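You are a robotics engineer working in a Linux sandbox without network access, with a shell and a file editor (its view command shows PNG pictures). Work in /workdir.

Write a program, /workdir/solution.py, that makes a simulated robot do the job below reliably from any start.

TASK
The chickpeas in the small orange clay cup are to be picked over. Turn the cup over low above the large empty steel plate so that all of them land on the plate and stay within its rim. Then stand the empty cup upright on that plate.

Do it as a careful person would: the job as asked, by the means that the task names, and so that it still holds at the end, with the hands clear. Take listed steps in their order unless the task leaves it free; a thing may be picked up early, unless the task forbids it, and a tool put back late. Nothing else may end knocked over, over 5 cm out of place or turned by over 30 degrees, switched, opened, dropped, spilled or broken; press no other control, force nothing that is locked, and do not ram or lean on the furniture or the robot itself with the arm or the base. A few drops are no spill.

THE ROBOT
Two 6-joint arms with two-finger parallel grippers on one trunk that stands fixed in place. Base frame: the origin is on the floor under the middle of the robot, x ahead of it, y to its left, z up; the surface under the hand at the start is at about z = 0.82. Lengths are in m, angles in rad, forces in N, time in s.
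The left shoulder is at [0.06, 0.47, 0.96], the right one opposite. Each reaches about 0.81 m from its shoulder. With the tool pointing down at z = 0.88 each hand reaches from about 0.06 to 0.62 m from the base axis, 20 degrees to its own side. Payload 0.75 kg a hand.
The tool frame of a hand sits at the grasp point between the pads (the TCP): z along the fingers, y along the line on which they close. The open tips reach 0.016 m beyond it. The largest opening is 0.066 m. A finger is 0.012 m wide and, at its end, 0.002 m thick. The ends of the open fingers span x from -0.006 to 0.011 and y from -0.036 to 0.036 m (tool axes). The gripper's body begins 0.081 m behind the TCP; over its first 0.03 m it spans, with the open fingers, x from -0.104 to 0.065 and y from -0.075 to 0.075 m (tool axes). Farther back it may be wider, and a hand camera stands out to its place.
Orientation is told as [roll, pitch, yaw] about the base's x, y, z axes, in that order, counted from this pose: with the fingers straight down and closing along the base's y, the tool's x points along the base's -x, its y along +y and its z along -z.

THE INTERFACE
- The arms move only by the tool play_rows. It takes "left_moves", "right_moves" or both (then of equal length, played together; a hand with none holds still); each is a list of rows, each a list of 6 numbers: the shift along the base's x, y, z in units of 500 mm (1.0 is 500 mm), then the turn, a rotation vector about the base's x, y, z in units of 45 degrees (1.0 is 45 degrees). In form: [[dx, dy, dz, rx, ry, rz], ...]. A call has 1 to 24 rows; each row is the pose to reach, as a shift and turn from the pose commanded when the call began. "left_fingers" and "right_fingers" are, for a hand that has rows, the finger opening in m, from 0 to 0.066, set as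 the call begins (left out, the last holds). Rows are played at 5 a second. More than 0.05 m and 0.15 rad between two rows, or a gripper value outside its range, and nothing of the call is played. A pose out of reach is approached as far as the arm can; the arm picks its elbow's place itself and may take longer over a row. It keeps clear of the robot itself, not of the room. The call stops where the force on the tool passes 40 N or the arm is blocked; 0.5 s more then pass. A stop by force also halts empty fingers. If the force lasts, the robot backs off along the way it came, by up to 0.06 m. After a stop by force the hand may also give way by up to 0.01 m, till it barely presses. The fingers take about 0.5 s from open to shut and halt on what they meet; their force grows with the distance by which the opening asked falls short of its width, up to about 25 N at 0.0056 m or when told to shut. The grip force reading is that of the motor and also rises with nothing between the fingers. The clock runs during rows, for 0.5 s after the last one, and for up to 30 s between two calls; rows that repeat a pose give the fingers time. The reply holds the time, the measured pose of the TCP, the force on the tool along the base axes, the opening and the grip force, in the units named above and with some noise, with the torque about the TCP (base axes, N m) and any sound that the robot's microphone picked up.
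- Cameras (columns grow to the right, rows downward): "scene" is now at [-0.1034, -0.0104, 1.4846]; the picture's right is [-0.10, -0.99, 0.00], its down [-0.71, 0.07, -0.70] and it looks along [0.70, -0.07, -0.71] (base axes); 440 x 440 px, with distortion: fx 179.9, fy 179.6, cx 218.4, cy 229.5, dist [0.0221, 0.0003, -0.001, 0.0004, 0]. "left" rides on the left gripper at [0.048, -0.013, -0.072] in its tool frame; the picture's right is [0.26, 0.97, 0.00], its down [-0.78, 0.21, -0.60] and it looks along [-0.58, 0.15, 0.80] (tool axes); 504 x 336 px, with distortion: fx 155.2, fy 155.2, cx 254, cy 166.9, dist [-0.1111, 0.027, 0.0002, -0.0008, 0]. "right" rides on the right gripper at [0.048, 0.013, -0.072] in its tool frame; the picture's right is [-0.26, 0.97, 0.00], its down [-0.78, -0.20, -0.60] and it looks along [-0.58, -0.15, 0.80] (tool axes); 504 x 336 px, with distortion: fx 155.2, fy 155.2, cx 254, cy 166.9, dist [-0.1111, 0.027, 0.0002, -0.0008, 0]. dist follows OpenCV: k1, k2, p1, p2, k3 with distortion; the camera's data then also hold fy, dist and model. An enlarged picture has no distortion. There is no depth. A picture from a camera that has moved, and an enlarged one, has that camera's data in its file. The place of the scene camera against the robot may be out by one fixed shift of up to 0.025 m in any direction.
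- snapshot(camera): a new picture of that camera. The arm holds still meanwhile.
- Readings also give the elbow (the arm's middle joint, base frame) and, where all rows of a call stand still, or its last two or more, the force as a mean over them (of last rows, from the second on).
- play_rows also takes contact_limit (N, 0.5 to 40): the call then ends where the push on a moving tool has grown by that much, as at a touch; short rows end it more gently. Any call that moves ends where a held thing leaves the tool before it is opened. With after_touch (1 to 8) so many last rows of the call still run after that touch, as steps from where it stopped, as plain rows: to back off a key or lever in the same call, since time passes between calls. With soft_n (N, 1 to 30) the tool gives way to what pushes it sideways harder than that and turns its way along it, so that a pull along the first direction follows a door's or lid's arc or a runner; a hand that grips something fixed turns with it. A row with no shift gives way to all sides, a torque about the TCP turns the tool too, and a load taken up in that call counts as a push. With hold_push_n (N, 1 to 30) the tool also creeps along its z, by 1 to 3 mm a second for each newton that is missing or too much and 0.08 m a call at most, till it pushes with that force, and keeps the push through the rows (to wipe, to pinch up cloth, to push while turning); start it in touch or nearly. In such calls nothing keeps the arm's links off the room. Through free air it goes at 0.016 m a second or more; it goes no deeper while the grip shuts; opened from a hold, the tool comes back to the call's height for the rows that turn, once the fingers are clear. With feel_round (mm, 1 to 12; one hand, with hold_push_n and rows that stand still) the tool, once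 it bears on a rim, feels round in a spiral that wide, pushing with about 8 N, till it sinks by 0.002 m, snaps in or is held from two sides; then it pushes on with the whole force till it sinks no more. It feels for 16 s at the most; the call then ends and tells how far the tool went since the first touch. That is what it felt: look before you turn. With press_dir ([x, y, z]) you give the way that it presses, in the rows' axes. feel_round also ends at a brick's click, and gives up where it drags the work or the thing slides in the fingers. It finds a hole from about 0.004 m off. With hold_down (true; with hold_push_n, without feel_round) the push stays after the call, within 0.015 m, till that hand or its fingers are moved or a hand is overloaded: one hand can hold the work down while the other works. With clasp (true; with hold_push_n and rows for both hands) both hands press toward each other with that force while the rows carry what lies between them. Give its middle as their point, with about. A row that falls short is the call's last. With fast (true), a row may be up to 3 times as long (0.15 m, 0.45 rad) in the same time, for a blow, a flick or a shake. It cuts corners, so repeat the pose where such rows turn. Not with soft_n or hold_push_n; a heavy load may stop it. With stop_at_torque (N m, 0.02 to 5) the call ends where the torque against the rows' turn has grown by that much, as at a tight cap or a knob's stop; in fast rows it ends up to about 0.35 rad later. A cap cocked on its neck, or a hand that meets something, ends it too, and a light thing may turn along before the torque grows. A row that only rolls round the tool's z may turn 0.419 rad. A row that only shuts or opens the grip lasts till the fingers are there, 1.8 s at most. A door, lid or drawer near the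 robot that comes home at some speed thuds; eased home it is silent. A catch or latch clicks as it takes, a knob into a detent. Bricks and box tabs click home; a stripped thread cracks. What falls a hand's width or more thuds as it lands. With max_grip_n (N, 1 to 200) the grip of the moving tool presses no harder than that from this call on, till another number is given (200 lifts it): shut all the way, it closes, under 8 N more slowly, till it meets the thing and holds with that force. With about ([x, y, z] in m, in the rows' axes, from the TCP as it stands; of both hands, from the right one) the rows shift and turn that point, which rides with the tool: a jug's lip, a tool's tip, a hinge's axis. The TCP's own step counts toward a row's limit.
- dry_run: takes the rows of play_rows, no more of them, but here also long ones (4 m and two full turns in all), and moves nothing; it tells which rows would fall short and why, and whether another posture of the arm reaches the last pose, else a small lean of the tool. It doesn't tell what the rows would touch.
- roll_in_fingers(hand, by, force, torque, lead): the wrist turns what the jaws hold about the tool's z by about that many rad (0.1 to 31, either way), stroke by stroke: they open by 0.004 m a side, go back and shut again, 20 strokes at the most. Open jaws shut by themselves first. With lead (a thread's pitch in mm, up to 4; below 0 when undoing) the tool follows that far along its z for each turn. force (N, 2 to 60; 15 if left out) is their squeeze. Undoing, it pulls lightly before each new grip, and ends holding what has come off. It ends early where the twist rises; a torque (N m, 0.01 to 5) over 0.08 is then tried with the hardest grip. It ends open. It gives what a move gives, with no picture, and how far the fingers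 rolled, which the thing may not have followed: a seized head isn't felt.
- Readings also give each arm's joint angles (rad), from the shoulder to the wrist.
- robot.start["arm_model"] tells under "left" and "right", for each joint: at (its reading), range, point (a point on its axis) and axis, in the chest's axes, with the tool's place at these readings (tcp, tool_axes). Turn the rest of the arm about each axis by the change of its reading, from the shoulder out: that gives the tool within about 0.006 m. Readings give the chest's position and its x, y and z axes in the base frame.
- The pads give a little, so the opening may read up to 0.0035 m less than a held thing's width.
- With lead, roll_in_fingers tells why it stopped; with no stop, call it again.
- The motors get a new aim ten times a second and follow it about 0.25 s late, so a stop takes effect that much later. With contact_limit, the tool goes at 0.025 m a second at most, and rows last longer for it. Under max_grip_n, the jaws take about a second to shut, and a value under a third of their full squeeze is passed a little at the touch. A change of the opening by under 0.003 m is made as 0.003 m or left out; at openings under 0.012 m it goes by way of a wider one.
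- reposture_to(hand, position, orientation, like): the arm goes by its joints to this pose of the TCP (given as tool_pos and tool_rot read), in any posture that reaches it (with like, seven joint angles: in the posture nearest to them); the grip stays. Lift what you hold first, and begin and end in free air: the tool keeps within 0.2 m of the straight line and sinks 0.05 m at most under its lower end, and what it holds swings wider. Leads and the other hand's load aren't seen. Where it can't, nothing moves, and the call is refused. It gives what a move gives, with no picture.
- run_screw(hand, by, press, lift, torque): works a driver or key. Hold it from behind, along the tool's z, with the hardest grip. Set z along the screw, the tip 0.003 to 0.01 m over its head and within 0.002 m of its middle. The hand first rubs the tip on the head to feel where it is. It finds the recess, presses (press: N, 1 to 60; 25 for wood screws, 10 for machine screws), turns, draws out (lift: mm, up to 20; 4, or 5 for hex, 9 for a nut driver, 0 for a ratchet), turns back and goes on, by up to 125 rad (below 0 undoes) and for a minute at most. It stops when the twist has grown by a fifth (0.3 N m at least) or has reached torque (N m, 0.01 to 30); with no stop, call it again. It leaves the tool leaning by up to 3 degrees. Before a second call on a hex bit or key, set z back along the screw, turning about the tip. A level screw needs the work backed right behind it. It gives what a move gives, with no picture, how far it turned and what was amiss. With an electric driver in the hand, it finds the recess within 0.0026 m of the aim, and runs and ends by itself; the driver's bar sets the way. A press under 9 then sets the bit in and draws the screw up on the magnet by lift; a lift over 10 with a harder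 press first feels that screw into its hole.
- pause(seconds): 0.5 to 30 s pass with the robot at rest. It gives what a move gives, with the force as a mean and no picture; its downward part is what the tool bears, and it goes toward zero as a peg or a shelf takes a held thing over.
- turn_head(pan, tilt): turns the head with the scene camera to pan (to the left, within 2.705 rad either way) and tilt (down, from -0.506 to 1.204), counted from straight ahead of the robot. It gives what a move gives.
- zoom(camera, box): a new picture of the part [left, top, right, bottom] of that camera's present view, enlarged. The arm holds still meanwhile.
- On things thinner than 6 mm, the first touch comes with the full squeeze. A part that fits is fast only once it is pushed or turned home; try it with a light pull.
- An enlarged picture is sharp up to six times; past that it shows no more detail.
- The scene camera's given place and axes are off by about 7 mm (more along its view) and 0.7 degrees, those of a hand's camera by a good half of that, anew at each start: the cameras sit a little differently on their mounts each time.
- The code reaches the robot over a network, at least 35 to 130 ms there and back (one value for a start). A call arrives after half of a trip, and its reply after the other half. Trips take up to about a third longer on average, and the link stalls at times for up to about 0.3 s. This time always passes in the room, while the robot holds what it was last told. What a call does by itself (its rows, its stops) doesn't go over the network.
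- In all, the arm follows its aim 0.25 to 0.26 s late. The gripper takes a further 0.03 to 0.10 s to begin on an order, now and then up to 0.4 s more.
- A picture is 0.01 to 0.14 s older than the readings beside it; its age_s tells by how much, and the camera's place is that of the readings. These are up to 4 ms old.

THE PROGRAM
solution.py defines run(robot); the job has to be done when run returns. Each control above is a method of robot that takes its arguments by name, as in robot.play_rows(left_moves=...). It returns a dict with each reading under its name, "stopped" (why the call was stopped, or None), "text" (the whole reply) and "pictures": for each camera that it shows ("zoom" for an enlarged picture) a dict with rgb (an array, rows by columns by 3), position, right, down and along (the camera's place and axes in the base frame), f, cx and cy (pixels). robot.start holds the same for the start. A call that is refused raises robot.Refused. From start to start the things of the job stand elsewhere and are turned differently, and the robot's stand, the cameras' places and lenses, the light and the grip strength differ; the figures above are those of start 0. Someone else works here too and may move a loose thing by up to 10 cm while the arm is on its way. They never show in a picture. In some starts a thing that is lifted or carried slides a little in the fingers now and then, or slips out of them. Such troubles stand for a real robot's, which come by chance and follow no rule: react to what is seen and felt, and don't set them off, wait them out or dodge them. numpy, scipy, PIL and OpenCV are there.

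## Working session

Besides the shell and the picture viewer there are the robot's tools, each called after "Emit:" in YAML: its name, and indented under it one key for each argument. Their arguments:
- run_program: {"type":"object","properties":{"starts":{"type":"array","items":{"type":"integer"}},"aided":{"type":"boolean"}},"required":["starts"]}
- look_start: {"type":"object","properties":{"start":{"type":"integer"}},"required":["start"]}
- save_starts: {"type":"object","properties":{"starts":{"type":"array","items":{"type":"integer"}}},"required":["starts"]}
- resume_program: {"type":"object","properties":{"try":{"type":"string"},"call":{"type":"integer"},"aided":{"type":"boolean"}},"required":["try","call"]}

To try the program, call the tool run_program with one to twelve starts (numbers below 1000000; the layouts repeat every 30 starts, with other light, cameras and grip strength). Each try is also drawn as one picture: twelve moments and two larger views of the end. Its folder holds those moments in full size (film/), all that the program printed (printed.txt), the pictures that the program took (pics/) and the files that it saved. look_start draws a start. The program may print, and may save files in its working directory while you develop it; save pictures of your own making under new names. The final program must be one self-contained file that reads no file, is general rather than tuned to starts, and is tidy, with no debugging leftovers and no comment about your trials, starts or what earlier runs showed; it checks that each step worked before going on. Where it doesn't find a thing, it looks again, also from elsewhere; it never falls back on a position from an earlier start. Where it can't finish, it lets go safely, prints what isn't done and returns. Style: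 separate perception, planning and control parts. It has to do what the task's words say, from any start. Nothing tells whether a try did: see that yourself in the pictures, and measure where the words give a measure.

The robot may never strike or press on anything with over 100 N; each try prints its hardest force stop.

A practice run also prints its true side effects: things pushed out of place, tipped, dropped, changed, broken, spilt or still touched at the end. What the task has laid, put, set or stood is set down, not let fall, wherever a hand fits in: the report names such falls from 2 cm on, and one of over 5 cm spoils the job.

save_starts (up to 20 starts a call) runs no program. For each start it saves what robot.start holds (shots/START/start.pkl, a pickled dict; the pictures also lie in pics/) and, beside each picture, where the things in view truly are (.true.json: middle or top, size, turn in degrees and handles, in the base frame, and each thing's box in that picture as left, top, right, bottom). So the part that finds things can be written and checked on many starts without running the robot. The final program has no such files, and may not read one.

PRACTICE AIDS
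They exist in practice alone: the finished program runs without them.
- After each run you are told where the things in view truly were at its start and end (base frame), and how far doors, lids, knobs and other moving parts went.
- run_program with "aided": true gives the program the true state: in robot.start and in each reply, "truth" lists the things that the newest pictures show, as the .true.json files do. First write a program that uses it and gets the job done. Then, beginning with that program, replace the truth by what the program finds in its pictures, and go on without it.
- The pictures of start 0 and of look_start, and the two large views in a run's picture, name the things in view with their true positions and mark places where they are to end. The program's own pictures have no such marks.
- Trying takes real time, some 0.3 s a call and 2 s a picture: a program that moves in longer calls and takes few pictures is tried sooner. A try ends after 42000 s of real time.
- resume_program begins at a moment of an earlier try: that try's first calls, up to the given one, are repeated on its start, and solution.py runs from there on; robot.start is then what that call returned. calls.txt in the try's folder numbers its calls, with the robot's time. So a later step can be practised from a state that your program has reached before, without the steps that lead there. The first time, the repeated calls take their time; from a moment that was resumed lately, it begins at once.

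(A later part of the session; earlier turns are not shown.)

```bash
cd /workdir && cat src/a_head.py src/b_view.py
```

```text
"""Turn a cup of chickpeas over above a steel plate, then stand it on that plate.

The parts, in order: geometry, perception, planning, control and the job itself.
Lengths are in m and angles in rad.  A pose is a pair (position, rotation matrix).
"""
import copy
from dataclasses import dataclass

import cv2
import numpy as np
from scipy import ndimage
from scipy.optimize import least_squares
from scipy.spatial.transform import Rotation

UP = np.array([0.0, 0.0, 1.0])
COUNTER_Z = 0.82

CUP_PROFILE = ((0.0, 0.0178), (0.0304, 0.0299), (0.071, 0.0337))  # (height, radius)
CUP_HEIGHT, CUP_RADIUS = CUP_PROFILE[-1]
PLATE_RADIUS = 0.1275
PLATE_FLOOR_RADIUS = 0.114
PLATE_FLOOR_Z = COUNTER_Z + 0.004
PLATE_RIM_Z = COUNTER_Z + 0.026
PEA_SIZE = 0.009

OPEN = 0.066
TOOL_DOWN = np.diag([-1.0, 1.0, -1.0])  # the tool's axes at roll, pitch, yaw = 0


class Setback(Exception):
    """A step did not work out; the job goes on from a fresh look."""


# ---------------------------------------------------------------------- geometry

def turn(vector):
    return Rotation.from_rotvec(vector).as_matrix()


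def turn_between(first, second):
    """The rotation vector, in outer axes, that takes one orientation to another."""
    return Rotation.from_matrix(second @ first.T).as_rotvec()


def about_y(angle):
    c, s = np.cos(angle), np.sin(angle)
    return np.array([[c, 0.0, s], [0.0, 1.0, 0.0], [-s, 0.0, c]])


def about_z(angle):
    c, s = np.cos(angle), np.sin(angle)
    return np.array([[c, -s, 0.0], [s, c, 0.0], [0.0, 0.0, 1.0]])


def tool_axes(heading, pitch, roll=0.0):
    """Fingers along a heading, pitched down from level; at no roll the camera is below."""
    return about_z(heading) @ about_y(np.pi / 2 + pitch) @ about_z(roll)


def level(heading):
    return np.array([np.cos(heading), np.sin(heading), 0.0])


def bearing(vector):
    return np.arctan2(vector[1], vector[0])


def at_height(point, z):
    return np.array([point[0], point[1], z])


def apart(first, second):
    """The distance between points as seen from above."""
    return np.linalg.norm(np.asarray(first)[..., :2] - np.asarray(second)[..., :2], axis=-1)


def circle(radius, z, count=32):
    angles = np.linspace(0, 2 * np.pi, count, endpoint=False)
    return np.c_[radius * np.cos(angles), radius * np.sin(angles), np.full(count, z)]


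def lattice(*axes):
    return np.stack(np.meshgrid(*axes, indexing="ij"), -1).reshape(-1, len(axes))


def span(half, step):
    return np.arange(-round(half / step), round(half / step) + 1) * step


def placed(pose, points):
    return pose[0] + points @ pose[1].T


def compose(outer, inner):
    return outer[0] + outer[1] @ inner[0], outer[1] @ inner[1]


def inverse(pose):
    return -pose[1].T @ pose[0], pose[1].T


def shifted(pose, shift):
    return pose[0] + shift, pose[1]


def tilt_of(axes):
    return np.arccos(np.clip(axes[2, 2], -1, 1))


def straight(first, second, step, angle_step):
    """Poses along the straight way from one pose (left out) to another."""
    shift, rotation = second[0] - first[0], turn_between(first[1], second[1])
    count = max(1, int(np.ceil(max(np.linalg.norm(shift) / step,
                                   np.linalg.norm(rotation) / angle_step))))
    return [(first[0] + shift * k, turn(rotation * k) @ first[1])
            for k in np.arange(1, count + 1) / count]


def through(poses, step, angle_step):
    """Poses along straight ways from the first pose (left out) through the others."""
    return [pose for first, second in zip(poses, poses[1:])
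            for pose in straight(first, second, step, angle_step)]


class Kinematics:
    """One arm: yaw, shoulder, elbow and a spherical wrist (roll, bend, roll)."""

    MOVING = [0, 1, 3, 4, 5, 6]

    def __init__(self, start, side):
        model = start["arm_model"][side]
        points, axes = np.array(model["point"]), np.array(model["axis"])
        upper = points[3] - points[1]
        self.shoulder = points[1] + start["chest position"]
        self.side = np.sign(self.shoulder[1])  # 1 on the left
        self.upper_arm = np.linalg.norm(upper)
        self.forearm = np.linalg.norm(points[5] - points[3])
        self.hand = np.linalg.norm(model["tcp"] - points[5])
        self.crook = np.arctan2(upper @ np.cross(axes[1], UP), upper[2]) - model["at"][1]
        sense = np.sign(axes[0, 2])
        self.sense = np.array([sense, 1, 1, sense, 1, sense])
        self.limits = np.array(model["range"])[self.MOVING]

    def from_reading(self, reading):
        return np.array(reading)[self.MOVING] * self.sense

    def to_reading(self, joints):
        return np.insert(joints * self.sense, 2, 0.0).tolist()

    def pose(self, joints):
        yaw = about_z(joints[0])
        upper = yaw @ about_y(joints[1] + self.crook)
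        fore = yaw @ about_y(joints[1] + joints[2])
        axes = fore @ about_z(joints[3]) @ about_y(joints[4]) @ about_z(joints[5])
        return (self.shoulder + upper[:, 2] * self.upper_arm + fore[:, 2] * self.forearm
                + axes[:, 2] * self.hand), axes

    def levers(self, joints):
        """For each joint, the lever that the arm's weight has on it."""
        def height(angles):
            return (self.upper_arm * np.cos(angles[1] + self.crook)
                    + 0.55 * self.forearm * np.cos(angles[1] + angles[2])
                    + 0.27 * self.hand * self.pose(angles)[1][2, 2])

        return (height(joints) - np.array([height(joints + 1e-4 * e) for e in np.eye(6)])) / 1e-4

    def stretch(self, pose):
        """The wrist's distance from the shoulder as a share of the most it can be."""
        wrist = pose[0] - pose[1][:, 2] * self.hand
        return np.linalg.norm(wrist - self.shoulder) / (self.upper_arm + self.forearm)

    def joints(self, pose):
        """The elbow-up solution with the wrist bent forward, or None."""
        if not 0.2 < self.stretch(pose) < 0.996:
            return None
        wrist = pose[0] - pose[1][:, 2] * self.hand - self.shoulder
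        a, b, d = self.upper_arm, self.forearm, np.linalg.norm(wrist)
        yaw, slant = bearing(wrist), np.arccos(wrist[2] / d)
        shoulder = slant - np.arccos((a * a + d * d - b * b) / (2 * a * d)) - self.crook
        fore = slant + np.arccos((b * b + d * d - a * a) / (2 * b * d))
        rest = (about_z(yaw) @ about_y(fore)).T @ pose[1]
        joints = np.array([yaw, shoulder, fore - shoulder, bearing(rest[:, 2]), tilt_of(rest),
                           np.arctan2(rest[2, 1], -rest[2, 0])])
        inside = (joints > self.limits[:, 0] + 0.04) & (joints < self.limits[:, 1] - 0.04)
        return joints if inside.all() else None


# -------------------------------------------------------------------- perception

class View:
    """A picture and its camera."""

    def __init__(self, picture):
        self.rgb = picture["rgb"].astype(np.float32)
        self.pose = (np.array(picture["position"], float),
                     np.c_[picture["right"], picture["down"], picture["along"]].astype(float))
        self.focal = np.array([picture["f"], picture.get("fy", picture["f"])], float)
        self.centre = np.array([picture["cx"], picture["cy"]], float)
        self.radial = picture["dist"][:2] if picture.get("dist") is not None else (0.0, 0.0)
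        self.size = np.array(self.rgb.shape[1::-1])

    def seen_from(self, pose):
        view = copy.copy(self)
        view.pose = pose
        return view

    def project(self, points):
        local = (points - self.pose[0]) @ self.pose[1]
        plane = local[..., :2] / np.maximum(local[..., 2:], 1e-3)
        square = np.minimum((plane ** 2).sum(-1, keepdims=True), 4.0)
        plane = plane * (1 + self.radial[0] * square + self.radial[1] * square ** 2)
        return self.centre + self.focal * plane

    def pixels_per_m(self, point):
        return self.focal[0] / max((point - self.pose[0]) @ self.pose[1][:, 2], 0.03)

    def holds(self, pixels):
        return ((pixels > 1) & (pixels < self.size - 2)).all(-1)

    def box_round(self, points):
        """The part of the picture that holds the points, or None if they are outside it."""
        pixels = self.project(points)
        low = np.clip(pixels.min(0), 0, self.size).astype(int)
        high = np.clip(pixels.max(0) + 1, 0, self.size).astype(int)
        return [*low.tolist(), *high.tolist()] if (high - low).min() >= 12 else None

    def brightness(self):
        return self.rgb.mean(-1)

    def redness(self):
        """About 0.2 on the clay, lit or shaded, and about 0 on anything grey."""
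        rgb = blurred(self.rgb, 0.8)
        return (rgb[..., 0] - rgb[..., 1]) / (rgb.sum(-1) + 60)


def blurred(image, sigma):
    return cv2.GaussianBlur(image, (0, 0), sigma)


def sample(image, pixels):
    return ndimage.map_coordinates(image, [pixels[..., 1], pixels[..., 0]], order=1,
                                   mode="nearest")


def normals_of(tangents):
    normals = np.c_[tangents[:, 1], -tangents[:, 0]]
    return normals / (np.linalg.norm(normals, axis=1, keepdims=True) + 1e-9)


def convex_outline(view, pose, corners, count=72):
    """Points of a convex body, in its own axes, spread evenly along its silhouette,
    and the silhouette's outward normals in the picture."""
    pixels = view.project(placed(pose, corners))
    hull = cv2.convexHull(pixels.astype(np.float32), returnPoints=False)[:, 0]
    hull = np.r_[hull, hull[0]]
    sides = np.diff(pixels[hull], axis=0)
    run = np.r_[0, np.cumsum(np.linalg.norm(sides, axis=1))]
    where = (np.arange(count) + 0.5) / count * run[-1]
    side = np.clip(np.searchsorted(run, where) - 1, 0, len(sides) - 1)
    share = ((where - run[side]) / (np.diff(run)[side] + 1e-9))[:, None]
    points = corners[hull[side]] * (1 - share) + corners[hull[side + 1]] * share
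    return points, normals_of(sides[side])


@dataclass
class Edges:
    """Model points with the edges that were found for them in a picture."""
    points: np.ndarray
    normals: np.ndarray
    pixels: np.ndarray

    def misfit(self, view, pose):
        """How far each point lies from its edge, in m at the point's distance."""
        points = placed(pose, self.points)
        off = ((view.project(points) - self.pixels) * self.normals).sum(1)
        return off / view.pixels_per_m(points.mean(0))

    def only(self, keep):
        return Edges(self.points[keep], self.normals[keep], self.pixels[keep])


def find_edges(view, image, pose, outline, reach, least):
    """Along each normal of an outline, the steepest fall of the image within reach."""
    points, normals = outline
    pixels = view.project(placed(pose, points))
    reach = max(2.5, reach * view.pixels_per_m(placed(pose, points).mean(0)))
    steps = span(reach + 1.5, 0.5)
    profile = sample(image, pixels[:, None] + steps[:, None] * normals[:, None])
    fall, steps = profile[:, :-6] - profile[:, 6:], steps[3:-3]
    rows = np.arange(len(points))
    best = np.clip((fall * (1 - 0.4 * (steps / reach) ** 2)).argmax(1), 1, len(steps) - 2)
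    before, peak, after = (fall[rows, best + k] for k in (-1, 0, 1))
    fine = np.clip((after - before) / (2 * np.maximum(2 * peak - before - after, 1e-9)), -1, 1)
    found = pixels + (steps[best] + 0.5 * fine)[:, None] * normals
    return Edges(points, normals, found).only((peak > least) & view.holds(found))


@dataclass
class Fit:
    pose: tuple
    edges: Edges
    support: float  # the share of the outline that lies on edges


def fit_outline(view, image, outline_at, pose, leeway, reaches, least, grain=0.0004):
    """Shift and turn a model until its outline lies on the edges of an image.
    The leeway is how far it may be expected to go: along x, y, z and about x, y, z."""
    def moved(change):
        change = change * leeway
        return pose[0] + change[:3], pose[1] @ turn(change[3:])

    leeway, change = np.array(leeway), np.zeros(6)
    grain = max(grain, 0.5 / view.pixels_per_m(pose[0]))
    for reach in reaches:
        outline = outline_at(view, moved(change))
        edges = find_edges(view, image, moved(change), outline, reach, least)
        if len(edges.points) < 8:
            return Fit(moved(change), edges, 0.0)
        scale = max(grain, reach / 5)

        def residuals(trial):
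            off = edges.misfit(view, moved(trial)) / scale
            return np.r_[np.sign(off) * np.sqrt(np.log1p(off ** 2)), trial]

        change = least_squares(residuals, change, max_nfev=25).x
    edges = edges.only(np.abs(edges.misfit(view, moved(change))) < 2.5 * grain)
    return Fit(moved(change), edges, len(edges.points) / len(outline[0]))


CUP_CORNERS = np.concatenate([circle(radius, z, 48) for z, radius in CUP_PROFILE])
CUP_MIDDLE = UP * CUP_HEIGHT * 0.55


def cup_outline(view, pose):
    return convex_outline(view, pose, CUP_CORNERS)


def cup_likeness(view, redness, feet, axes):
    """For each place of the foot: how much redder it is inside the outline than outside."""
    middle = np.median(feet, axis=0)
    spokes = (cup_outline(view, (middle, axes))[0][::2] - CUP_MIDDLE) @ axes.T
    swing = bearing((feet - view.pose[0]).T) - bearing(middle - view.pose[0])
    spokes = np.einsum("nij,kj->nki", turn(np.outer(swing, UP)), spokes)
    centres = (feet + axes @ CUP_MIDDLE)[:, None]
    inner, outer = (view.project(centres + k * spokes) for k in (0.82, 1.2))
    contrast = np.clip(sample(redness, inner) - sample(redness, outer), -0.05, 0.12)
    return (contrast * view.holds(inner)).mean(1)


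def find_cup(view, feet, leeway, axes):
    """The cup's fit near the likeliest of the given places of its foot, or None."""
    feet = feet[view.holds(view.project(feet + axes @ CUP_MIDDLE))]
    if not len(feet):
        return None
    redness = view.redness()
    likeness = cup_likeness(view, redness, feet, axes)
    if likeness.max() < 0.04:
        return None
    fit = fit_outline(view, redness, cup_outline, (feet[likeness.argmax()], axes), leeway,
                      (0.008, 0.005, 0.003, 0.0015), least=0.012)
    return fit if fit.support > 0.5 else None


PLATE_RIM = circle(PLATE_RADIUS, 0.0, 96)


def plate_outline(view, pose):
    return convex_outline(view, pose, PLATE_RIM, 120)


def rim_likeness(view, shade, centres):
    """For each centre: how well the picture shows a brighter disc with the rim's edge."""
    rim = PLATE_RIM[::2]
    inner, outer = (view.project(centres[:, None] + k * rim) for k in (0.965, 1.035))
    contrast = np.clip(sample(shade, inner) - sample(shade, outer), -0.1, 0.25)
    return (contrast * view.holds(outer)).mean(1)


def find_plate(view, centres, leeway):
    """The fit of the large plate's rim near the likeliest of the centres, or None."""
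    shade = np.log(blurred(view.brightness(), 0.7) + 20)
    wall = 0.009 * view.pixels_per_m(np.median(centres, axis=0))
    filled = cv2.morphologyEx(shade, cv2.MORPH_CLOSE, disc(wall))  # hides the dark inner wall
    likeness = rim_likeness(view, filled, centres)
    if likeness.max() < 0.06:
        return None
    pose = (centres[likeness.argmax()], np.eye(3))
    for image, reaches in ((filled, (0.008, 0.005)), (shade, (0.003, 0.002))):
        fit = fit_outline(view, image, plate_outline, pose, leeway, reaches, 0.06, grain=0.0006)
        pose = fit.pose
    return fit if fit.support > 0.35 else None


def find_peas(view, plate):
    """Points on the plate that are covered by something warmer in colour than the steel."""
    points = lattice(span(PLATE_RADIUS, 0.002), span(PLATE_RADIUS, 0.002), [0.0])
    points = points[apart(points, np.zeros(2)) < PLATE_FLOOR_RADIUS]
    points = points + at_height(plate, PLATE_FLOOR_Z + PEA_SIZE / 2)
    rgb = blurred(view.rgb, 0.001 * view.pixels_per_m(plate))
    warmth = sample((rgb[..., 0] - rgb[..., 2]) / (rgb.sum(-1) + 60), view.project(points))
    return points[warmth > np.median(warmth) + 0.06]


def large_parts(mask, least_area):
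    labels, _ = ndimage.label(mask)
    return (labels > 0) & (np.bincount(labels.ravel())[labels] > least_area)


def find_bare_counter(view, mm):
    """The part of a picture that shows the counter's dark speckle; mm is in pixels."""
    shade = np.log(view.brightness() + 15)
    grain = np.abs(blurred(shade, mm) - blurred(shade, 3 * mm))
    grain = blurred(ndimage.median_filter(grain, int(11 * mm) | 1), 2 * mm)
    usual = np.median(grain[(grain > 0.016) & (grain < 0.06)])
    speckled = (grain > 0.55 * usual) & (grain < 2 * usual)
    shade, redness = blurred(shade, 3 * mm), blurred(view.redness(), 2 * mm)
    bare = (speckled & (shade < np.median(shade[speckled]) + 0.42)
            & (redness < np.percentile(redness[speckled], 25) + 0.055)).astype(np.uint8)
    bare = cv2.morphologyEx(bare, cv2.MORPH_OPEN, disc(7 * mm))
    return large_parts(cv2.morphologyEx(bare, cv2.MORPH_CLOSE, disc(3 * mm)), (60 * mm) ** 2)


class Clutter:
    """Where pictures show something other than the counter and the known things on it."""

    def __init__(self, views, middle, known):
        self.shift = np.zeros(3)
        self.maps = []
        for view in views:
            mm = view.pixels_per_m(middle) / 1000
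            bare = find_bare_counter(view, mm)
            before_counter = ~np.logical_or.accumulate(bare[::-1], axis=0)[::-1] & bare.any(0)
            explained = np.zeros(bare.shape, np.uint8)
            for corners in known:
                hull = cv2.convexHull(view.project(corners).astype(np.int32))
                cv2.fillConvexPoly(explained, hull, 1)
            free = bare | before_counter | cv2.dilate(explained, disc(11 * mm))
            free = cv2.morphologyEx(free, cv2.MORPH_CLOSE, disc(8 * mm))
            free = ~large_parts(free == 0, (28 * mm) ** 2)
            room = ndimage.distance_transform_edt(free) - ndimage.distance_transform_edt(~free)
            self.maps.append((view, bare, room / mm / 1000))

    def clearance(self, points):
        """How far each point appears from the nearest unknown thing."""
        least = np.ones(points.shape[:-1])
        for view, _, room in self.maps:
            pixels = view.project(points - self.shift)
            least = np.where(view.holds(pixels), np.minimum(least, sample(room, pixels)), least)
        return least

    def is_bare(self, points):
        seen = np.zeros(points.shape[:-1], bool)
        for view, bare, _ in self.maps:
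            pixels = view.project(points - self.shift)
            seen |= view.holds(pixels) & sample(bare, pixels)
        return seen


def disc(radius):
    size = 2 * int(round(radius)) + 1
    return cv2.getStructuringElement(cv2.MORPH_ELLIPSE, (size, size))
```

```bash
cd /workdir && cat src/c_hand.py
```

```text
FINGER_EDGES = np.array([  # an open finger's silhouette from the hand camera, in tool axes
    [[0.018, 0.0526, -0.031], [0.008, 0.036, 0.015]],
    [[0.008, 0.033, 0.015], [-0.001, 0.033, 0.015]],
    [[-0.001, 0.033, 0.015], [-0.0167, 0.037, -0.031]]])


def finger_outline(view, pose):
    points, normals = [], []
    for side in (1, -1):
        for (first, last), count in zip(FINGER_EDGES * [1, side, 1], (14, 5, 14)):
            along = np.linspace(first, last, count + 2)
            pixels = view.project(placed(pose, along))
            points.append(along[1:-1])
            normals.append(-side * normals_of(pixels[2:] - pixels[:-2]))
    return np.concatenate(points), np.concatenate(normals)


def find_mount(views, nominal):
    """The camera's true pose on the tool, from the open fingers in pictures with
    different backgrounds, or None."""
    view = views[0].seen_from(nominal)
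    shade = np.mean([np.log(blurred(each.brightness(), 0.6) + 15) for each in views], axis=0)
    points, normals = finger_outline(view, (np.zeros(3), np.eye(3)))
    shifts = lattice(*[span(0.0135, 0.0015)] * 3)
    pixels = view.project(points + shifts[:, None])
    contrast = sample(shade, pixels + 2.5 * normals) - sample(shade, pixels - 2.5 * normals)
    best = shifts[np.clip(contrast, -0.2, 0.5).mean(1).argmax()]
    fit = fit_outline(view, -shade, finger_outline, (best, np.eye(3)), [0.004] * 3 + [0.005] * 3,
                      (0.003, 0.002, 0.001), least=0.08)
    return compose(inverse(fit.pose), nominal) if fit.support > 0.6 else None


@dataclass
class Sighting:
    """An upright thing of known height as a hand camera saw it."""
    view: View
    joints: np.ndarray
    fit: Fit
    place: tuple  # roughly where it stands; the same for all sightings until it is moved


def fit_joint_offsets(kinematics, mount, sightings):
    """The offsets of the joint readings that make the sightings agree, and the worst
    misfit that is left."""
    doubt = np.radians([0.3, 1.0, 1.0, 2.0, 2.0, 1.5])
    places = sorted({each.place for each in sightings})

    def misfits(trial):
        for each in sightings:
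            camera = compose(kinematics.pose(each.joints + trial[:6] * doubt), mount)
            shift = trial[6:].reshape(-1, 2)[places.index(each.place)] * 0.01
            yield each.fit.edges.misfit(each.view.seen_from(camera),
                                        (each.place + at_height(shift, 0.0), np.eye(3)))

    best = least_squares(lambda trial: np.r_[np.concatenate([*misfits(trial)]) / 0.003, trial[:6]],
                         np.zeros(6 + 2 * len(places))).x
    return best[:6] * doubt, max(np.sqrt(np.mean(each ** 2)) for each in misfits(best))


class SceneCamera:
    """The head's camera.  Its shift brings what it sees into the frame of a hand."""

    GAZES = ((0.0, 0.88), (0.0, 1.05), (0.45, 0.8), (-0.45, 0.8))  # (pan, tilt)

    def __init__(self, robot):
        self.robot = robot
        self.whole = None
        self.shift = np.zeros(3)

    def aim(self, pan, tilt):
        self.robot.turn_head(pan=pan, tilt=tilt)
        self.whole = View(self.robot.snapshot(camera="scene")["pictures"]["scene"])

    def close_up(self, middle, radius, height):
        points = middle + np.r_[circle(radius, 0.0), circle(radius, height)]
        box = self.whole.box_round(points - self.shift)
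        if box is None:
            raise Setback("the place to look at is outside the head's view")
        view = View(self.robot.zoom(camera="scene", box=box)["pictures"]["zoom"])
        return view.seen_from(shifted(view.pose, self.shift))

    def survey(self):
        """The middle of the plate's rim and the cup's foot, wherever they are."""
        for gaze in self.GAZES:
            self.aim(*gaze)
            view = self.close_up(np.array([0.48, 0.48 * np.sin(gaze[0]), COUNTER_Z]), 0.46, 0.0)
            places = lattice(np.arange(0.2, 0.76, 0.007), span(0.62, 0.007), [0.0])
            plate = find_plate(view, places + UP * PLATE_RIM_Z, (0.02, 0.02, 0.02, 0, 0, 0))
            plate = plate and self.plate_near(plate.pose[0], 0.02, height_doubt=0.03)
            if plate is None:
                continue
            rise = UP * (PLATE_RIM_Z - plate[2])
            self.shift += rise
            cup = find_cup(view.seen_from(shifted(view.pose, rise)), places + UP * COUNTER_Z,
                           (0.02, 0.02, 0.003, 0.02, 0.02, 0), np.eye(3))
            cup = cup and self.cup_near(cup.pose[0])
            if cup is not None:
                return plate + rise, cup
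        raise Setback("the large plate and an upright cup are not both to be seen")

    def plate_near(self, guess, doubt, height_doubt=0.0):
        view = self.close_up(guess, PLATE_RADIUS + doubt + 0.01, 0.0)
        centres = guess + lattice(span(doubt, 0.005), span(doubt, 0.005), span(height_doubt, 0.015))
        fit = find_plate(view, centres, (0.02, 0.02, height_doubt, 0, 0, 0))
        return fit and fit.pose[0]

    def cup_near(self, guess):
        view = self.close_up(guess, 0.11, CUP_HEIGHT)
        fit = find_cup(view, guess + lattice(span(0.03, 0.005), span(0.03, 0.005), [0.0]),
                       (0.02, 0.02, 0.003, 0.02, 0.02, 0), np.eye(3))
        return fit and fit.pose[0]

    def plate_now(self, last):
        """The plate where it was last seen or, if it has been moved, round about."""
        rough = self.plate_near(last, 0.13)
        plate = None if rough is None else self.plate_near(rough, 0.02)
        if plate is None:
            raise Setback("the plate is not to be seen")
        return plate

    def peas_on(self, plate):
        return find_peas(self.close_up(plate, PLATE_RADIUS + 0.01, 0.0), plate)

    def clutter_round(self, cup, plate):
        views = [self.close_up(at_height(middle, COUNTER_Z), radius, 0.0)
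                 for middle, radius in ((cup, 0.22), (plate, 0.26))]
        return Clutter(views, at_height((cup + plate) / 2, COUNTER_Z),
                       [cup + CUP_CORNERS, plate + PLATE_RIM, plate + PLATE_RIM - UP * 0.015])


class HandCamera:
    """An arm's camera.  It finds its own mount, and the arm's offsets from what it sees."""

    def __init__(self, robot, arm):
        self.robot, self.arm = robot, arm
        self.whole = View(robot.start["pictures"][arm.side])
        self.nominal = self.mount = compose(inverse(arm.pose), self.whole.pose)
        self.finger_views = [self.whole]
        self.sightings = []

    @property
    def pose(self):
        return compose(self.arm.pose, self.mount)

    def picture(self):
        view = View(self.robot.snapshot(camera=self.arm.side)["pictures"][self.arm.side])
        return view.seen_from(self.pose)

    def close_up(self, points):
        box = self.whole.seen_from(self.pose).box_round(points)
        if box is None:
            return self.picture()
        view = View(self.robot.zoom(camera=self.arm.side, box=box)["pictures"]["zoom"])
        return view.seen_from(self.pose)

    def check_mount(self):
        """Look at the open fingers once more; tells whether they are found."""
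        self.finger_views.append(self.picture())
        mount = find_mount(self.finger_views, self.nominal)
        self.mount = mount or self.mount
        return mount is not None

    def calibrate(self, view, fit, height):
        """Learn from a thing that is known to stand upright at a height."""
        own = tuple(at_height(fit.pose[0], height))
        earlier = [each.place for each in self.sightings[-1:] if apart(each.place, own) < 0.04]
        for place in earlier + [own]:
            sighting = Sighting(view, self.arm.joints, fit, place)
            offsets, misfit = fit_joint_offsets(self.arm.kinematics, self.mount,
                                                self.sightings + [sighting])
            if misfit < (0.003 if place is own else 0.0015):
                self.sightings.append(sighting)
                self.arm.offsets = offsets
                break
        return sighting

    def pose_in(self, sighting):
        """The pose of a sighted thing by all that has been learnt since."""
        tool = self.arm.kinematics.pose(sighting.joints + self.arm.offsets)
        seen = compose(inverse(sighting.view.pose), sighting.fit.pose)
        return compose(compose(tool, self.mount), seen)

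    def sight_plate(self, guess):
        view = self.close_up(guess + circle(PLATE_RADIUS + 0.06, 0.0))
        centres = guess + lattice(span(0.06, 0.005), span(0.06, 0.005), span(0.02, 0.01))
        fit = find_plate(view, centres, (0.02, 0.02, 0.02, 0.04, 0.04, 0))
        if fit is None:
            raise Setback("the hand camera does not see the plate")
        return self.calibrate(view, fit, PLATE_RIM_Z)

    def cup(self, guess, doubt, tilt_doubt=0.05):
        """A close-up and the upright cup's best fit in it, or None for the fit."""
        radius = CUP_RADIUS + doubt + 0.006
        view = self.close_up(guess + np.r_[circle(radius, -0.015),
                                           circle(radius, CUP_HEIGHT + 0.015)])
        step = min(doubt / 4, 0.007)
        round_about = guess + lattice(span(doubt, step), span(doubt, step), span(0.016, 0.008))
        fits = [find_cup(view, feet, (0.02, 0.02, 0.02, tilt_doubt, tilt_doubt, 0), np.eye(3))
                for feet in (guess[None], round_about)]
        return view, max(filter(None, fits), key=lambda fit: fit.support, default=None)

    def standing_cup(self, guess, doubt, ground=None):
        """The foot of the cup near the guess or, if it has been moved, round about.
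        With the height of its ground given, the sighting also serves to calibrate."""
        view, fit = self.cup(guess, doubt)
        if fit is None:
            view, fit = self.cup(guess, 0.13)
            if fit is not None:
                view, fit = self.cup(fit.pose[0], 0.02)
        if fit is None:
            raise Setback("the hand camera does not see the cup")
        pose = fit.pose if ground is None else self.pose_in(self.calibrate(view, fit, ground))
        return placed(pose, CUP_MIDDLE) - CUP_MIDDLE

    def sees_upright_cup(self, guess):
        fit = self.cup(guess, 0.02, tilt_doubt=0.15)[1]
        return fit is not None and tilt_of(fit.pose[1]) < np.radians(8)

    def sees_peas_in_cup(self, guess):
        """Looking down into the cup: is there anything paler than clay on its bottom?"""
        fit = self.cup(guess, 0.03, tilt_doubt=0.02)[1]
        if fit is None:
            raise Setback("the hand camera does not see the cup")
        self.close_up(placed(fit.pose, circle(CUP_RADIUS, CUP_HEIGHT)))
        return False

    def held_cup(self, grip):
        """The cup's pose in the tool's axes, given what it was; it may have slid and swung."""
        view = self.picture().seen_from(compose(inverse(grip), self.mount))
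        leeway = (0.01, 0.005, 0.01, 0.05, 0.15, 0)
        best = find_cup(view, np.zeros((1, 3)), leeway, np.eye(3))
        to_beat = best.support + 0.08 if best else 0.0
        middles = CUP_MIDDLE + lattice(span(0.03, 0.005), [0.0], span(0.03, 0.005) - 0.01)
        for axes in map(about_y, (0.0, -0.3, -0.6, -0.9, 0.3)):
            fit = find_cup(view, middles - axes @ CUP_MIDDLE, leeway, axes)
            if fit and fit.support > to_beat:
                best, to_beat = fit, fit.support
        if best is None:
            raise Setback("the cup is not to be seen between the fingers")
        return compose(grip, best.pose)
```

```bash
cd /workdir && cat src/d_plan.py src/e_control.py
```

```text
# ---------------------------------------------------------------------- planning

# The pads bear on the cup's upper part, which widens upward and wedges itself if it slides.
GRASP_PITCH = np.radians(40)
GRASP_HEIGHT = 0.035  # of the TCP over the cup's foot
GRASP_DEPTH = 0.019  # of the TCP beyond the cup's axis
# The stages of the way to the grasp, as (distance short of it, rise)
DESCENT = ((0.09, 0.083), (0.085, 0.06), (0.08, 0.038), (0.075, 0.019), (0.07, 0.002))
ADVANCE = ((0.042, 0.0), (0.02, 0.0), (0.0, 0.0))
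CARRY_Z = PLATE_RIM_Z + 0.018  # of the cup's foot
POUR_GAP = 0.02  # between the cup and the plate's floor
POUR_BEYOND = 0.035  # of the TCP beyond the plate's middle; the peas land well behind it
RELAY_COST = 1.2  # of standing the cup on the counter for the other arm
HEADINGS = np.arange(-1.9, 1.91, 0.1)

HAND = np.array([(x, side * y, z) for side in (1, -1) for x, y, z in (
    (0.010, 0.036, 0.016),  # fingertips
    (0.018, 0.053, -0.030), (0.020, 0.075, -0.055),  # backs of the fingers
    (0.056, 0.025, -0.068), (0.065, 0.025, -0.081),  # camera
    (0.030, 0.075, -0.081), (0.030, 0.075, -0.111), (-0.030, 0.075, -0.081),  # rail
    (-0.102, 0.021, -0.096), (-0.111, 0.021, -0.117))])  # bracket on the back
LOWER_HAND = HAND[HAND[:, 0] > 0]

# (distance short of a thing, rise, pitch)
PLATE_VIEWS = [(back, 0.19, 1.55 - 2 * back) for back in np.arange(0.09, 0.37, 0.03)]
CUP_VIEWS = [(back, 0.185, 1.6 - 3 * back) for back in (0.13, 0.16, 0.19, 0.22, 0.25)]


def is_rolled(pose):
    """Whether the hand has left the attitude in which it carries the cup."""
    return abs(pose[1][2, 1]) > 0.35 or pose[1][2, 0] > 0.6


def heading_of(pose):
    return bearing(pose[1][:, 2] if is_rolled(pose) else np.cross(pose[1][:, 1], UP))


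def grasp_pose(foot, heading, short=0.0, rise=0.0):
    return (foot + level(heading) * (GRASP_DEPTH - short) + UP * (GRASP_HEIGHT + rise),
            tool_axes(heading, GRASP_PITCH))


USUAL_GRIP = inverse(grasp_pose(np.zeros(3), 0.0))  # the cup's pose in the tool's axes


def has_slid(grip):
    """Whether the cup sits too far from where it was gripped to be turned over safely."""
    shift = placed(grip, CUP_MIDDLE) - placed(USUAL_GRIP, CUP_MIDDLE)
    return np.linalg.norm(shift) > 0.011 or tilt_of(USUAL_GRIP[1].T @ grip[1]) > np.radians(14)


def holding_pitch(grip):
    axis = grip[1][:, 2]
    return np.arctan2(-axis[2], -axis[0])


def holding_pose(grip, foot, heading):
    """The tool's pose with which the held cup is upright with its foot at a place."""
    sideways = np.arcsin(grip[1][1, 2])
    axes = turn(level(heading) * sideways) @ tool_axes(heading, holding_pitch(grip))
    return foot - axes @ grip[0], axes


def carrying_pose(grip, foot, heading):
    return holding_pose(grip, at_height(foot, CARRY_Z), heading)


def leaving_poses(pose):
    """Draw the open fingers back from round the cup, then up."""
    behind = -level(heading_of(pose))
    return [shifted(pose, behind * 0.045 + UP * 0.01), shifted(pose, behind * 0.07 + UP * 0.09)]


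def turning_poses(grip, spot, heading, sense):
    """Roll the cup over, then level the hand to turn it further; all as low as is safe."""
    steps = [(roll, np.interp(roll, [0, np.pi], [holding_pitch(grip), 0.63]))
             for roll in np.linspace(0, np.pi, 13)]
    steps += [(np.pi, pitch) for pitch in np.linspace(0.63, 0.03, 6)[1:]]
    poses = []
    for roll, pitch in steps:
        axes = tool_axes(heading, pitch, sense * roll)
        cup_below = -(placed(grip, CUP_CORNERS) @ axes[2]).min()
        hand_below = -(HAND @ axes[2]).min()
        cup_clears = np.interp(roll, [0, np.pi / 2], [CARRY_Z, PLATE_FLOOR_Z + POUR_GAP])
        height = max(cup_clears + cup_below, PLATE_RIM_Z + 0.016 + hand_below)
        poses.append((at_height(spot, height), axes))
    return poses


def righting_poses(grip, pose, sense):
    """The way back from anywhere in the turning, a little higher to clear the peas."""
    poses = turning_poses(grip, pose[0], heading_of(pose), sense)
    nearest = np.argmin([np.linalg.norm(turn_between(pose[1], each[1])) for each in poses])
    lowest = poses[0][0][2]
    return [(at_height(position, max(position[2] + 0.008, lowest)), axes)
            for position, axes in poses[nearest:0:-1]] + poses[:1]


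def strain(kinematics, poses):
    """How near a path comes to the arm's limits: 0 well inside, infinite beyond.
    Near full stretch the joints' friction alone would read as a force that stops the arm."""
    stretch = max(kinematics.stretch(pose) for pose in poses)
    if stretch > 0.95:
        return np.inf
    path = []
    for pose in poses:
        joints = kinematics.joints(pose)
        if joints is None or joints[4] < 0.3 or (path and np.abs(joints - path[-1]).max() > 1.6):
            return np.inf
        path.append(joints)
    bend = min(joints[4] for joints in path)
    return max(0.0, 0.55 - bend) / 0.25 + max(0.0, stretch - 0.89) / 0.035


def way_strain(kinematics, first, last):
    """The strain on the straight way to a pose; none if its beginning is not yet known."""
    return strain(kinematics, straight(first, last, 0.05, 0.25)) if first else 0.0


def hand_points(poses):
    return np.concatenate([placed(pose, LOWER_HAND) for pose in poses])


def rim_crowding(poses, plate):
    """How near the hand comes to the plate's rim: 0 well clear, over 3 touching."""
    points = hand_points(poses)
    beside = np.maximum(np.abs(apart(points, plate) - (PLATE_RADIUS - 0.004)) - 0.012, 0.0)
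    above = points[:, 2] - PLATE_RIM_Z
    gap = np.where(beside > 0, np.hypot(beside, np.maximum(above, 0.0)), above)
    return 3 * max(0.0, 1 - gap.min() / 0.015) ** 2


def crowding(poses, clutter):
    """How near the hand comes to other things."""
    clearance = clutter.clearance(hand_points(poses))
    return (np.maximum(0.0, 1 - clearance / 0.03) ** 2).sum() / len(poses)


def cheapest(options):
    """Of (cost, ...) tuples the cheapest with a finite cost, or None."""
    return min((each for each in options if each and np.isfinite(each[0])),
               key=lambda each: each[0], default=None)


def plan_view(kinematics, thing, choices):
    """The first of the views of a thing that is in easy reach, or None."""
    heading = bearing(thing - kinematics.shoulder)
    poses = ((thing - level(heading) * back + UP * rise, tool_axes(heading, pitch))
             for back, rise, pitch in choices)
    return next((pose for pose in poses if strain(kinematics, [pose]) < 0.6), None)


def plan_grasp(kinematics, foot, plate, clutter, onward=None, headings=HEADINGS):
    """(cost, heading) of the best grasp, from which the arm can go on to a pose, or None."""
    def cost(heading):
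        high, *low = [grasp_pose(foot, heading, *stage)
                      for stage in (DESCENT[0], DESCENT[-1], *ADVANCE)]
        total = strain(kinematics, [high, *low])
        if np.isinf(total):
            return total
        total += crowding(low, clutter) + rim_crowding(low, plate)
        if onward is None:
            return total + 0.2 * abs(heading)
        lifted = carrying_pose(USUAL_GRIP, foot, heading)
        return (total + 0.5 * way_strain(kinematics, lifted, onward)
                + 0.2 * abs(heading - heading_of(onward)))

    return cheapest((cost(heading), heading) for heading in headings)


def plan_hold(kinematics, grip, middle, heading):
    """(cost, pose) for carrying the cup where it is, or as near to that as is in reach."""
    inward = level(bearing(kinematics.shoulder - middle))
    poses = {back: carrying_pose(grip, middle + inward * back, heading)
             for back in np.arange(0.0, 0.25, 0.01)}
    return cheapest((200 * back + strain(kinematics, [pose]), pose) for back, pose in poses.items())


def plan_pour(kinematics, plate, grip, coming_from=None):
    """(cost, poses) of the best way to turn the cup over above the plate, or None."""
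    best = None
    for offset in sorted(lattice([0.0, -0.01, -0.02], span(0.02, 0.01)), key=np.linalg.norm):
        off_middle = (np.linalg.norm(offset) / 0.02) ** 2
        if best and best[0] <= off_middle:
            break
        shape = turning_poses(grip, at_height(offset + [POUR_BEYOND, 0.0], 0.0), 0.0, kinematics.side)
        for heading in HEADINGS[np.abs(HEADINGS) < 1.0]:
            poses = [compose((at_height(plate, 0.0), about_z(heading)), pose) for pose in shape]
            cost = off_middle + 0.3 * abs(heading) + strain(kinematics, poses)
            if np.isfinite(cost):
                cost += 0.5 * way_strain(kinematics, coming_from, poses[0])
            best = cheapest([best, (cost, poses)])
    return best


def plan_aside(kinematics, plate, clutter, grip, coming_from):
    """(cost, foot, heading) for holding the cup where the head sees all the plate, or None."""
    options = []
    for direction, heading in lattice(np.radians([90, 105, 120]), span(0.8, 0.2)):
        foot = plate + level(kinematics.side * direction) * (PLATE_RADIUS + 0.07)
        pose = carrying_pose(grip, foot, heading)
        hiding = 2 * max(0.0, kinematics.side * heading) + (direction - np.pi / 2)
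        options.append((way_strain(kinematics, coming_from, pose) + crowding([pose], clutter)
                        + hiding + 0.3 * abs(heading), foot, heading))
    return cheapest(options)


def setting_cost(kinematics, grip, foot, heading, plate, coming_from):
    """The cost of standing the held cup at a place and leaving it there, and the low poses."""
    above = carrying_pose(grip, foot, heading)
    usual = grasp_pose(foot, heading)
    back, up = leaving_poses(usual)
    low = [holding_pose(grip, foot, heading), usual, *straight(usual, back, 0.025, 1.0)]
    cost = strain(kinematics, [above, *low, up])
    if np.isfinite(cost):
        cost += rim_crowding(low, plate) + 0.5 * way_strain(kinematics, coming_from, above)
        cost += 0.3 * abs(heading - (heading_of(coming_from) if coming_from else 0.0))
    return cost, low


def plan_stand(kinematics, plate, peas, grip, coming_from):
    """(cost, foot, heading) for standing the cup on a free part of the plate, or None."""
    feet = at_height(plate, PLATE_FLOOR_Z) + lattice(span(0.08, 0.01), span(0.08, 0.01), [0.0])
    feet = feet[apart(feet, plate) < 0.081]
    room = apart(feet[:, None], peas).min(1, initial=1.0) - CUP_PROFILE[0][1]
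    costs = 4 * np.maximum(0.0, 1 - room / 0.03) ** 2 + (apart(feet, plate) / 0.07) ** 2
    best = None
    for index in np.argsort(costs):
        if best and best[0] <= costs[index] + 0.5:
            break
        for heading in span(1.2, 0.2):
            cost, _ = setting_cost(kinematics, grip, feet[index], heading, plate, coming_from)
            best = cheapest([best, (cost + costs[index], feet[index], heading)])
    return best


def resting_places(home, plate, clutter):
    """Where the cup may stand for a while: where it came from, and on bare counter."""
    feet = at_height(home, COUNTER_Z) + lattice(span(0.3, 0.03), span(0.48, 0.03), [0.0])
    feet = feet[apart(feet, plate) > PLATE_RADIUS + 0.065]
    margin = np.r_[circle(0.025, 0.0, 8), circle(0.05, 0.0, 16), [[-0.085, 0.0, 0.0]]]
    feet = list(feet[clutter.is_bare(feet[:, None] + margin).all(1)])
    return feet + [home] * int(abs(apart(home, plate) - PLATE_RADIUS) > CUP_RADIUS)


def plan_rest(giver, grip, coming_from, taker, onward, here, feet, plate, clutter):
    """(cost, foot, heading) for standing the cup at one of some places near here, such that
    an arm can take it from there and go on to a pose; or None."""
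    best = None
    for foot in sorted(feet, key=lambda foot: apart(foot, here)):
        far = (20 if has_slid(grip) else 3) * apart(foot, here)
        if best and best[0] <= far + 0.3:
            break
        taking = plan_grasp(taker, foot, plate, clutter, onward, span(1.2, 0.2))
        for heading in span(1.6, 0.2) if taking else ():
            cost, low = setting_cost(giver, grip, foot, heading, plate, coming_from)
            cost += taking[0] + crowding(low, clutter) + far
            best = cheapest([best, (cost, foot, heading)])
    return best


def plan_route(holder, other, grip, coming_from, cup, plate, clutter):
    """(cost, next pose, rest) for an arm that has lifted the cup, or None.  It pours itself,
    or else rest is the foot and heading at which it leaves the cup for the other arm."""
    own, theirs = plan_pour(holder, plate, grip, coming_from), plan_pour(other, plate, USUAL_GRIP)
    options = [own and (own[0], own[1][0], None)]
    if theirs and (not own or own[0] > theirs[0] + RELAY_COST):
        rest = plan_rest(holder, grip, coming_from, other, theirs[1][0], cup,
                         resting_places(cup, plate, clutter), plate, clutter)
        options.append(rest and (theirs[0] + RELAY_COST + rest[0],
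                                 carrying_pose(grip, *rest[1:]), rest[1:]))
    return cheapest(options)


def plan_start(kinematics, other, cup, plate, clutter):
    """(cost, pose to go on to) if this arm picks the cup up, or None."""
    route = (plan_grasp(kinematics, cup, plate, clutter)
             and plan_route(kinematics, other, USUAL_GRIP, None, cup, plate, clutter))
    grasp = route and plan_grasp(kinematics, cup, plate, clutter, route[1])
    return grasp and (grasp[0] + route[0], route[1])


def plan_look_inside(kinematics, foot, coming_from):
    """(cost, poses) that roll the hand camera to above the standing cup and, with the
    last pose, away again; or None."""
    options = []
    for heading, beyond in lattice(span(1.2, 0.2), [0.022, 0.008, -0.006]):
        ahead, above = level(heading), foot + UP * (CUP_HEIGHT + 0.07)
        poses = [(above - ahead * 0.04, tool_axes(heading, 0.7, kinematics.side * roll))
                 for roll in np.linspace(0, np.pi, 5)]
        poses += [(above + shift, poses[-1][1])
                  for shift in (ahead * beyond - UP * 0.02, UP * 0.06 - ahead * 0.07)]
        cost = strain(kinematics, poses) + way_strain(kinematics, coming_from, poses[0])
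        options.append((cost + 0.3 * abs(heading - heading_of(coming_from)) + 40 * (0.022 - beyond),
                        poses))
    return cheapest(options)


# ----------------------------------------------------------------------- control

class Arm:
    """Moves one arm.  Its poses are true ones, as far as the offsets are known."""

    SOFTNESS = np.array([0.0, 0.07, 0.046, 0.17, 0.105, 0.0])  # sag for each m of lever
    FRICTION = np.array([0.003, 0.010, 0.008, 0.003, 0.004, 0.003])
    FRICTION_PER_SAG = np.array([0.0, 0.45, 0.0, 0.0, 0.0, 0.0])

    def __init__(self, robot, side):
        self.robot, self.side = robot, side
        self.kinematics = Kinematics(robot.start, side)
        self.offsets = np.zeros(6)  # true joint angles less their readings
        self.way = np.zeros(6, int)  # each joint's last way: 0 backward, 1 forward
        self.learnt_lag = np.zeros((2, 6))  # for each way
        self.read(robot.start)
        self.command = self.joints

    @property
    def pose(self):
        return self.kinematics.pose(self.joints + self.offsets)

    def read(self, reply):
        self.joints = self.kinematics.from_reading(reply[self.side + "_joint angles"])
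        self.gap = reply[self.side + "_finger_gap"]

    def take(self, reply):
        self.read(reply)
        if reply["stopped"] or "out of reach" in reply["text"]:
            self.command = self.joints - self.lag(self.joints)
            raise Setback(f"the {self.side} arm stopped: {reply['stopped'] or 'out of reach'}")

    def lag(self, joints):
        """How far sag and friction leave each joint from its command."""
        sag = self.SOFTNESS * self.kinematics.levers(joints)
        friction = self.FRICTION + self.FRICTION_PER_SAG * np.abs(sag)
        return sag + (1 - 2 * self.way) * friction + np.choose(self.way, self.learnt_lag)

    def joints_for(self, pose):
        joints = self.kinematics.joints(pose)
        if joints is None:
            raise Setback(f"a pose is out of the {self.side} arm's reach")
        return joints - self.offsets

    def swing_to(self, pose):
        """Go by the joints, through free air, into the posture that all paths assume."""
        joints = self.joints_for(pose)
        position, axes = self.kinematics.pose(joints)
        reply = self.robot.reposture_to(
            hand=self.side, position=position.tolist(), like=self.kinematics.to_reading(joints),
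            orientation=Rotation.from_matrix(axes @ TOOL_DOWN).as_euler("xyz").tolist())
        self.way, self.command = (joints > self.joints).astype(int), joints
        self.learnt_lag[:] = 0.0
        self.take(reply)

    def play(self, commands, **options):
        """Play joint commands as rows, in as few calls as may be."""
        poses = through([self.kinematics.pose(each) for each in (self.command, *commands)],
                        0.045, 0.14)
        origin = self.kinematics.pose(self.command)
        for first in range(0, len(poses), 22):
            part = poses[first:first + 22]
            rows = [[*(position - origin[0]) / 0.5, *turn_between(origin[1], axes) / (np.pi / 4)]
                    for position, axes in part]
            self.take(self.robot.play_rows(**{self.side + "_moves": np.array(rows).tolist()},
                                           **options))
            origin = part[-1]
        self.command = commands[-1]

    def move(self, *poses, step=0.025, angle_step=0.1, in_touch=False):
        """Follow straight ways through the poses.  The commands lead each joint by its lag,
        which is learnt anew from every free move."""
        path = through([self.pose, *poses], step, angle_step)
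        for part in np.array_split(np.arange(len(path)), -(-len(path) // 16)):
            start, old_way, mark, commands = self.joints, self.way, self.joints, []
            for index in part:
                joints = self.joints_for(path[index])
                moves = np.abs(joints - mark) > 0.0015
                self.way = np.where(moves, joints > mark, self.way).astype(int)
                mark = np.where(moves, joints, mark)
                commands.append(joints - self.lag(joints))
            self.play(commands + commands[-1:] * int(part[-1] == len(path) - 1))
            if not in_touch:
                surprise = (self.joints - joints) * (mark != start)
                affected = (np.arange(2)[:, None] == self.way) | (self.way == old_way)
                self.learnt_lag = np.clip(self.learnt_lag + surprise * affected, -0.03, 0.03)

    def reach(self, *poses, within=0.004, **pace):
        """Move, then correct what is left over."""
        self.move(*poses, **pace)
        for _ in range(3):
            if np.linalg.norm(self.pose[0] - poses[-1][0]) < within:
                break
            self.move(poses[-1])

    def set_fingers(self, opening):
        self.play([self.command] * 4, **{self.side + "_fingers": opening})

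    def lower_onto(self, pose):
        """Sink to about this pose until what the hand holds stands, then stop pressing."""
        for depth in (0.007, 0.013, 0.02):
            self.move(shifted(pose, -UP * depth), step=0.004, in_touch=True)
            if self.pose[0][2] > pose[0][2] - depth + 0.0045:
                self.play([self.joints - self.lag(self.joints)] * 2)
                return
        raise Setback("the cup did not come to stand")

    def back_off(self):
        back, up = leaving_poses(self.pose)
        self.move(back, step=0.009)
        self.move(up, step=0.02)

    def park(self):
        pose = (np.array([0.29, 0.45 * self.kinematics.side, 1.13]), tool_axes(0.0, 1.45))
        if np.linalg.norm(self.pose[0] - pose[0]) > 0.04:
            self.swing_to(pose)
```

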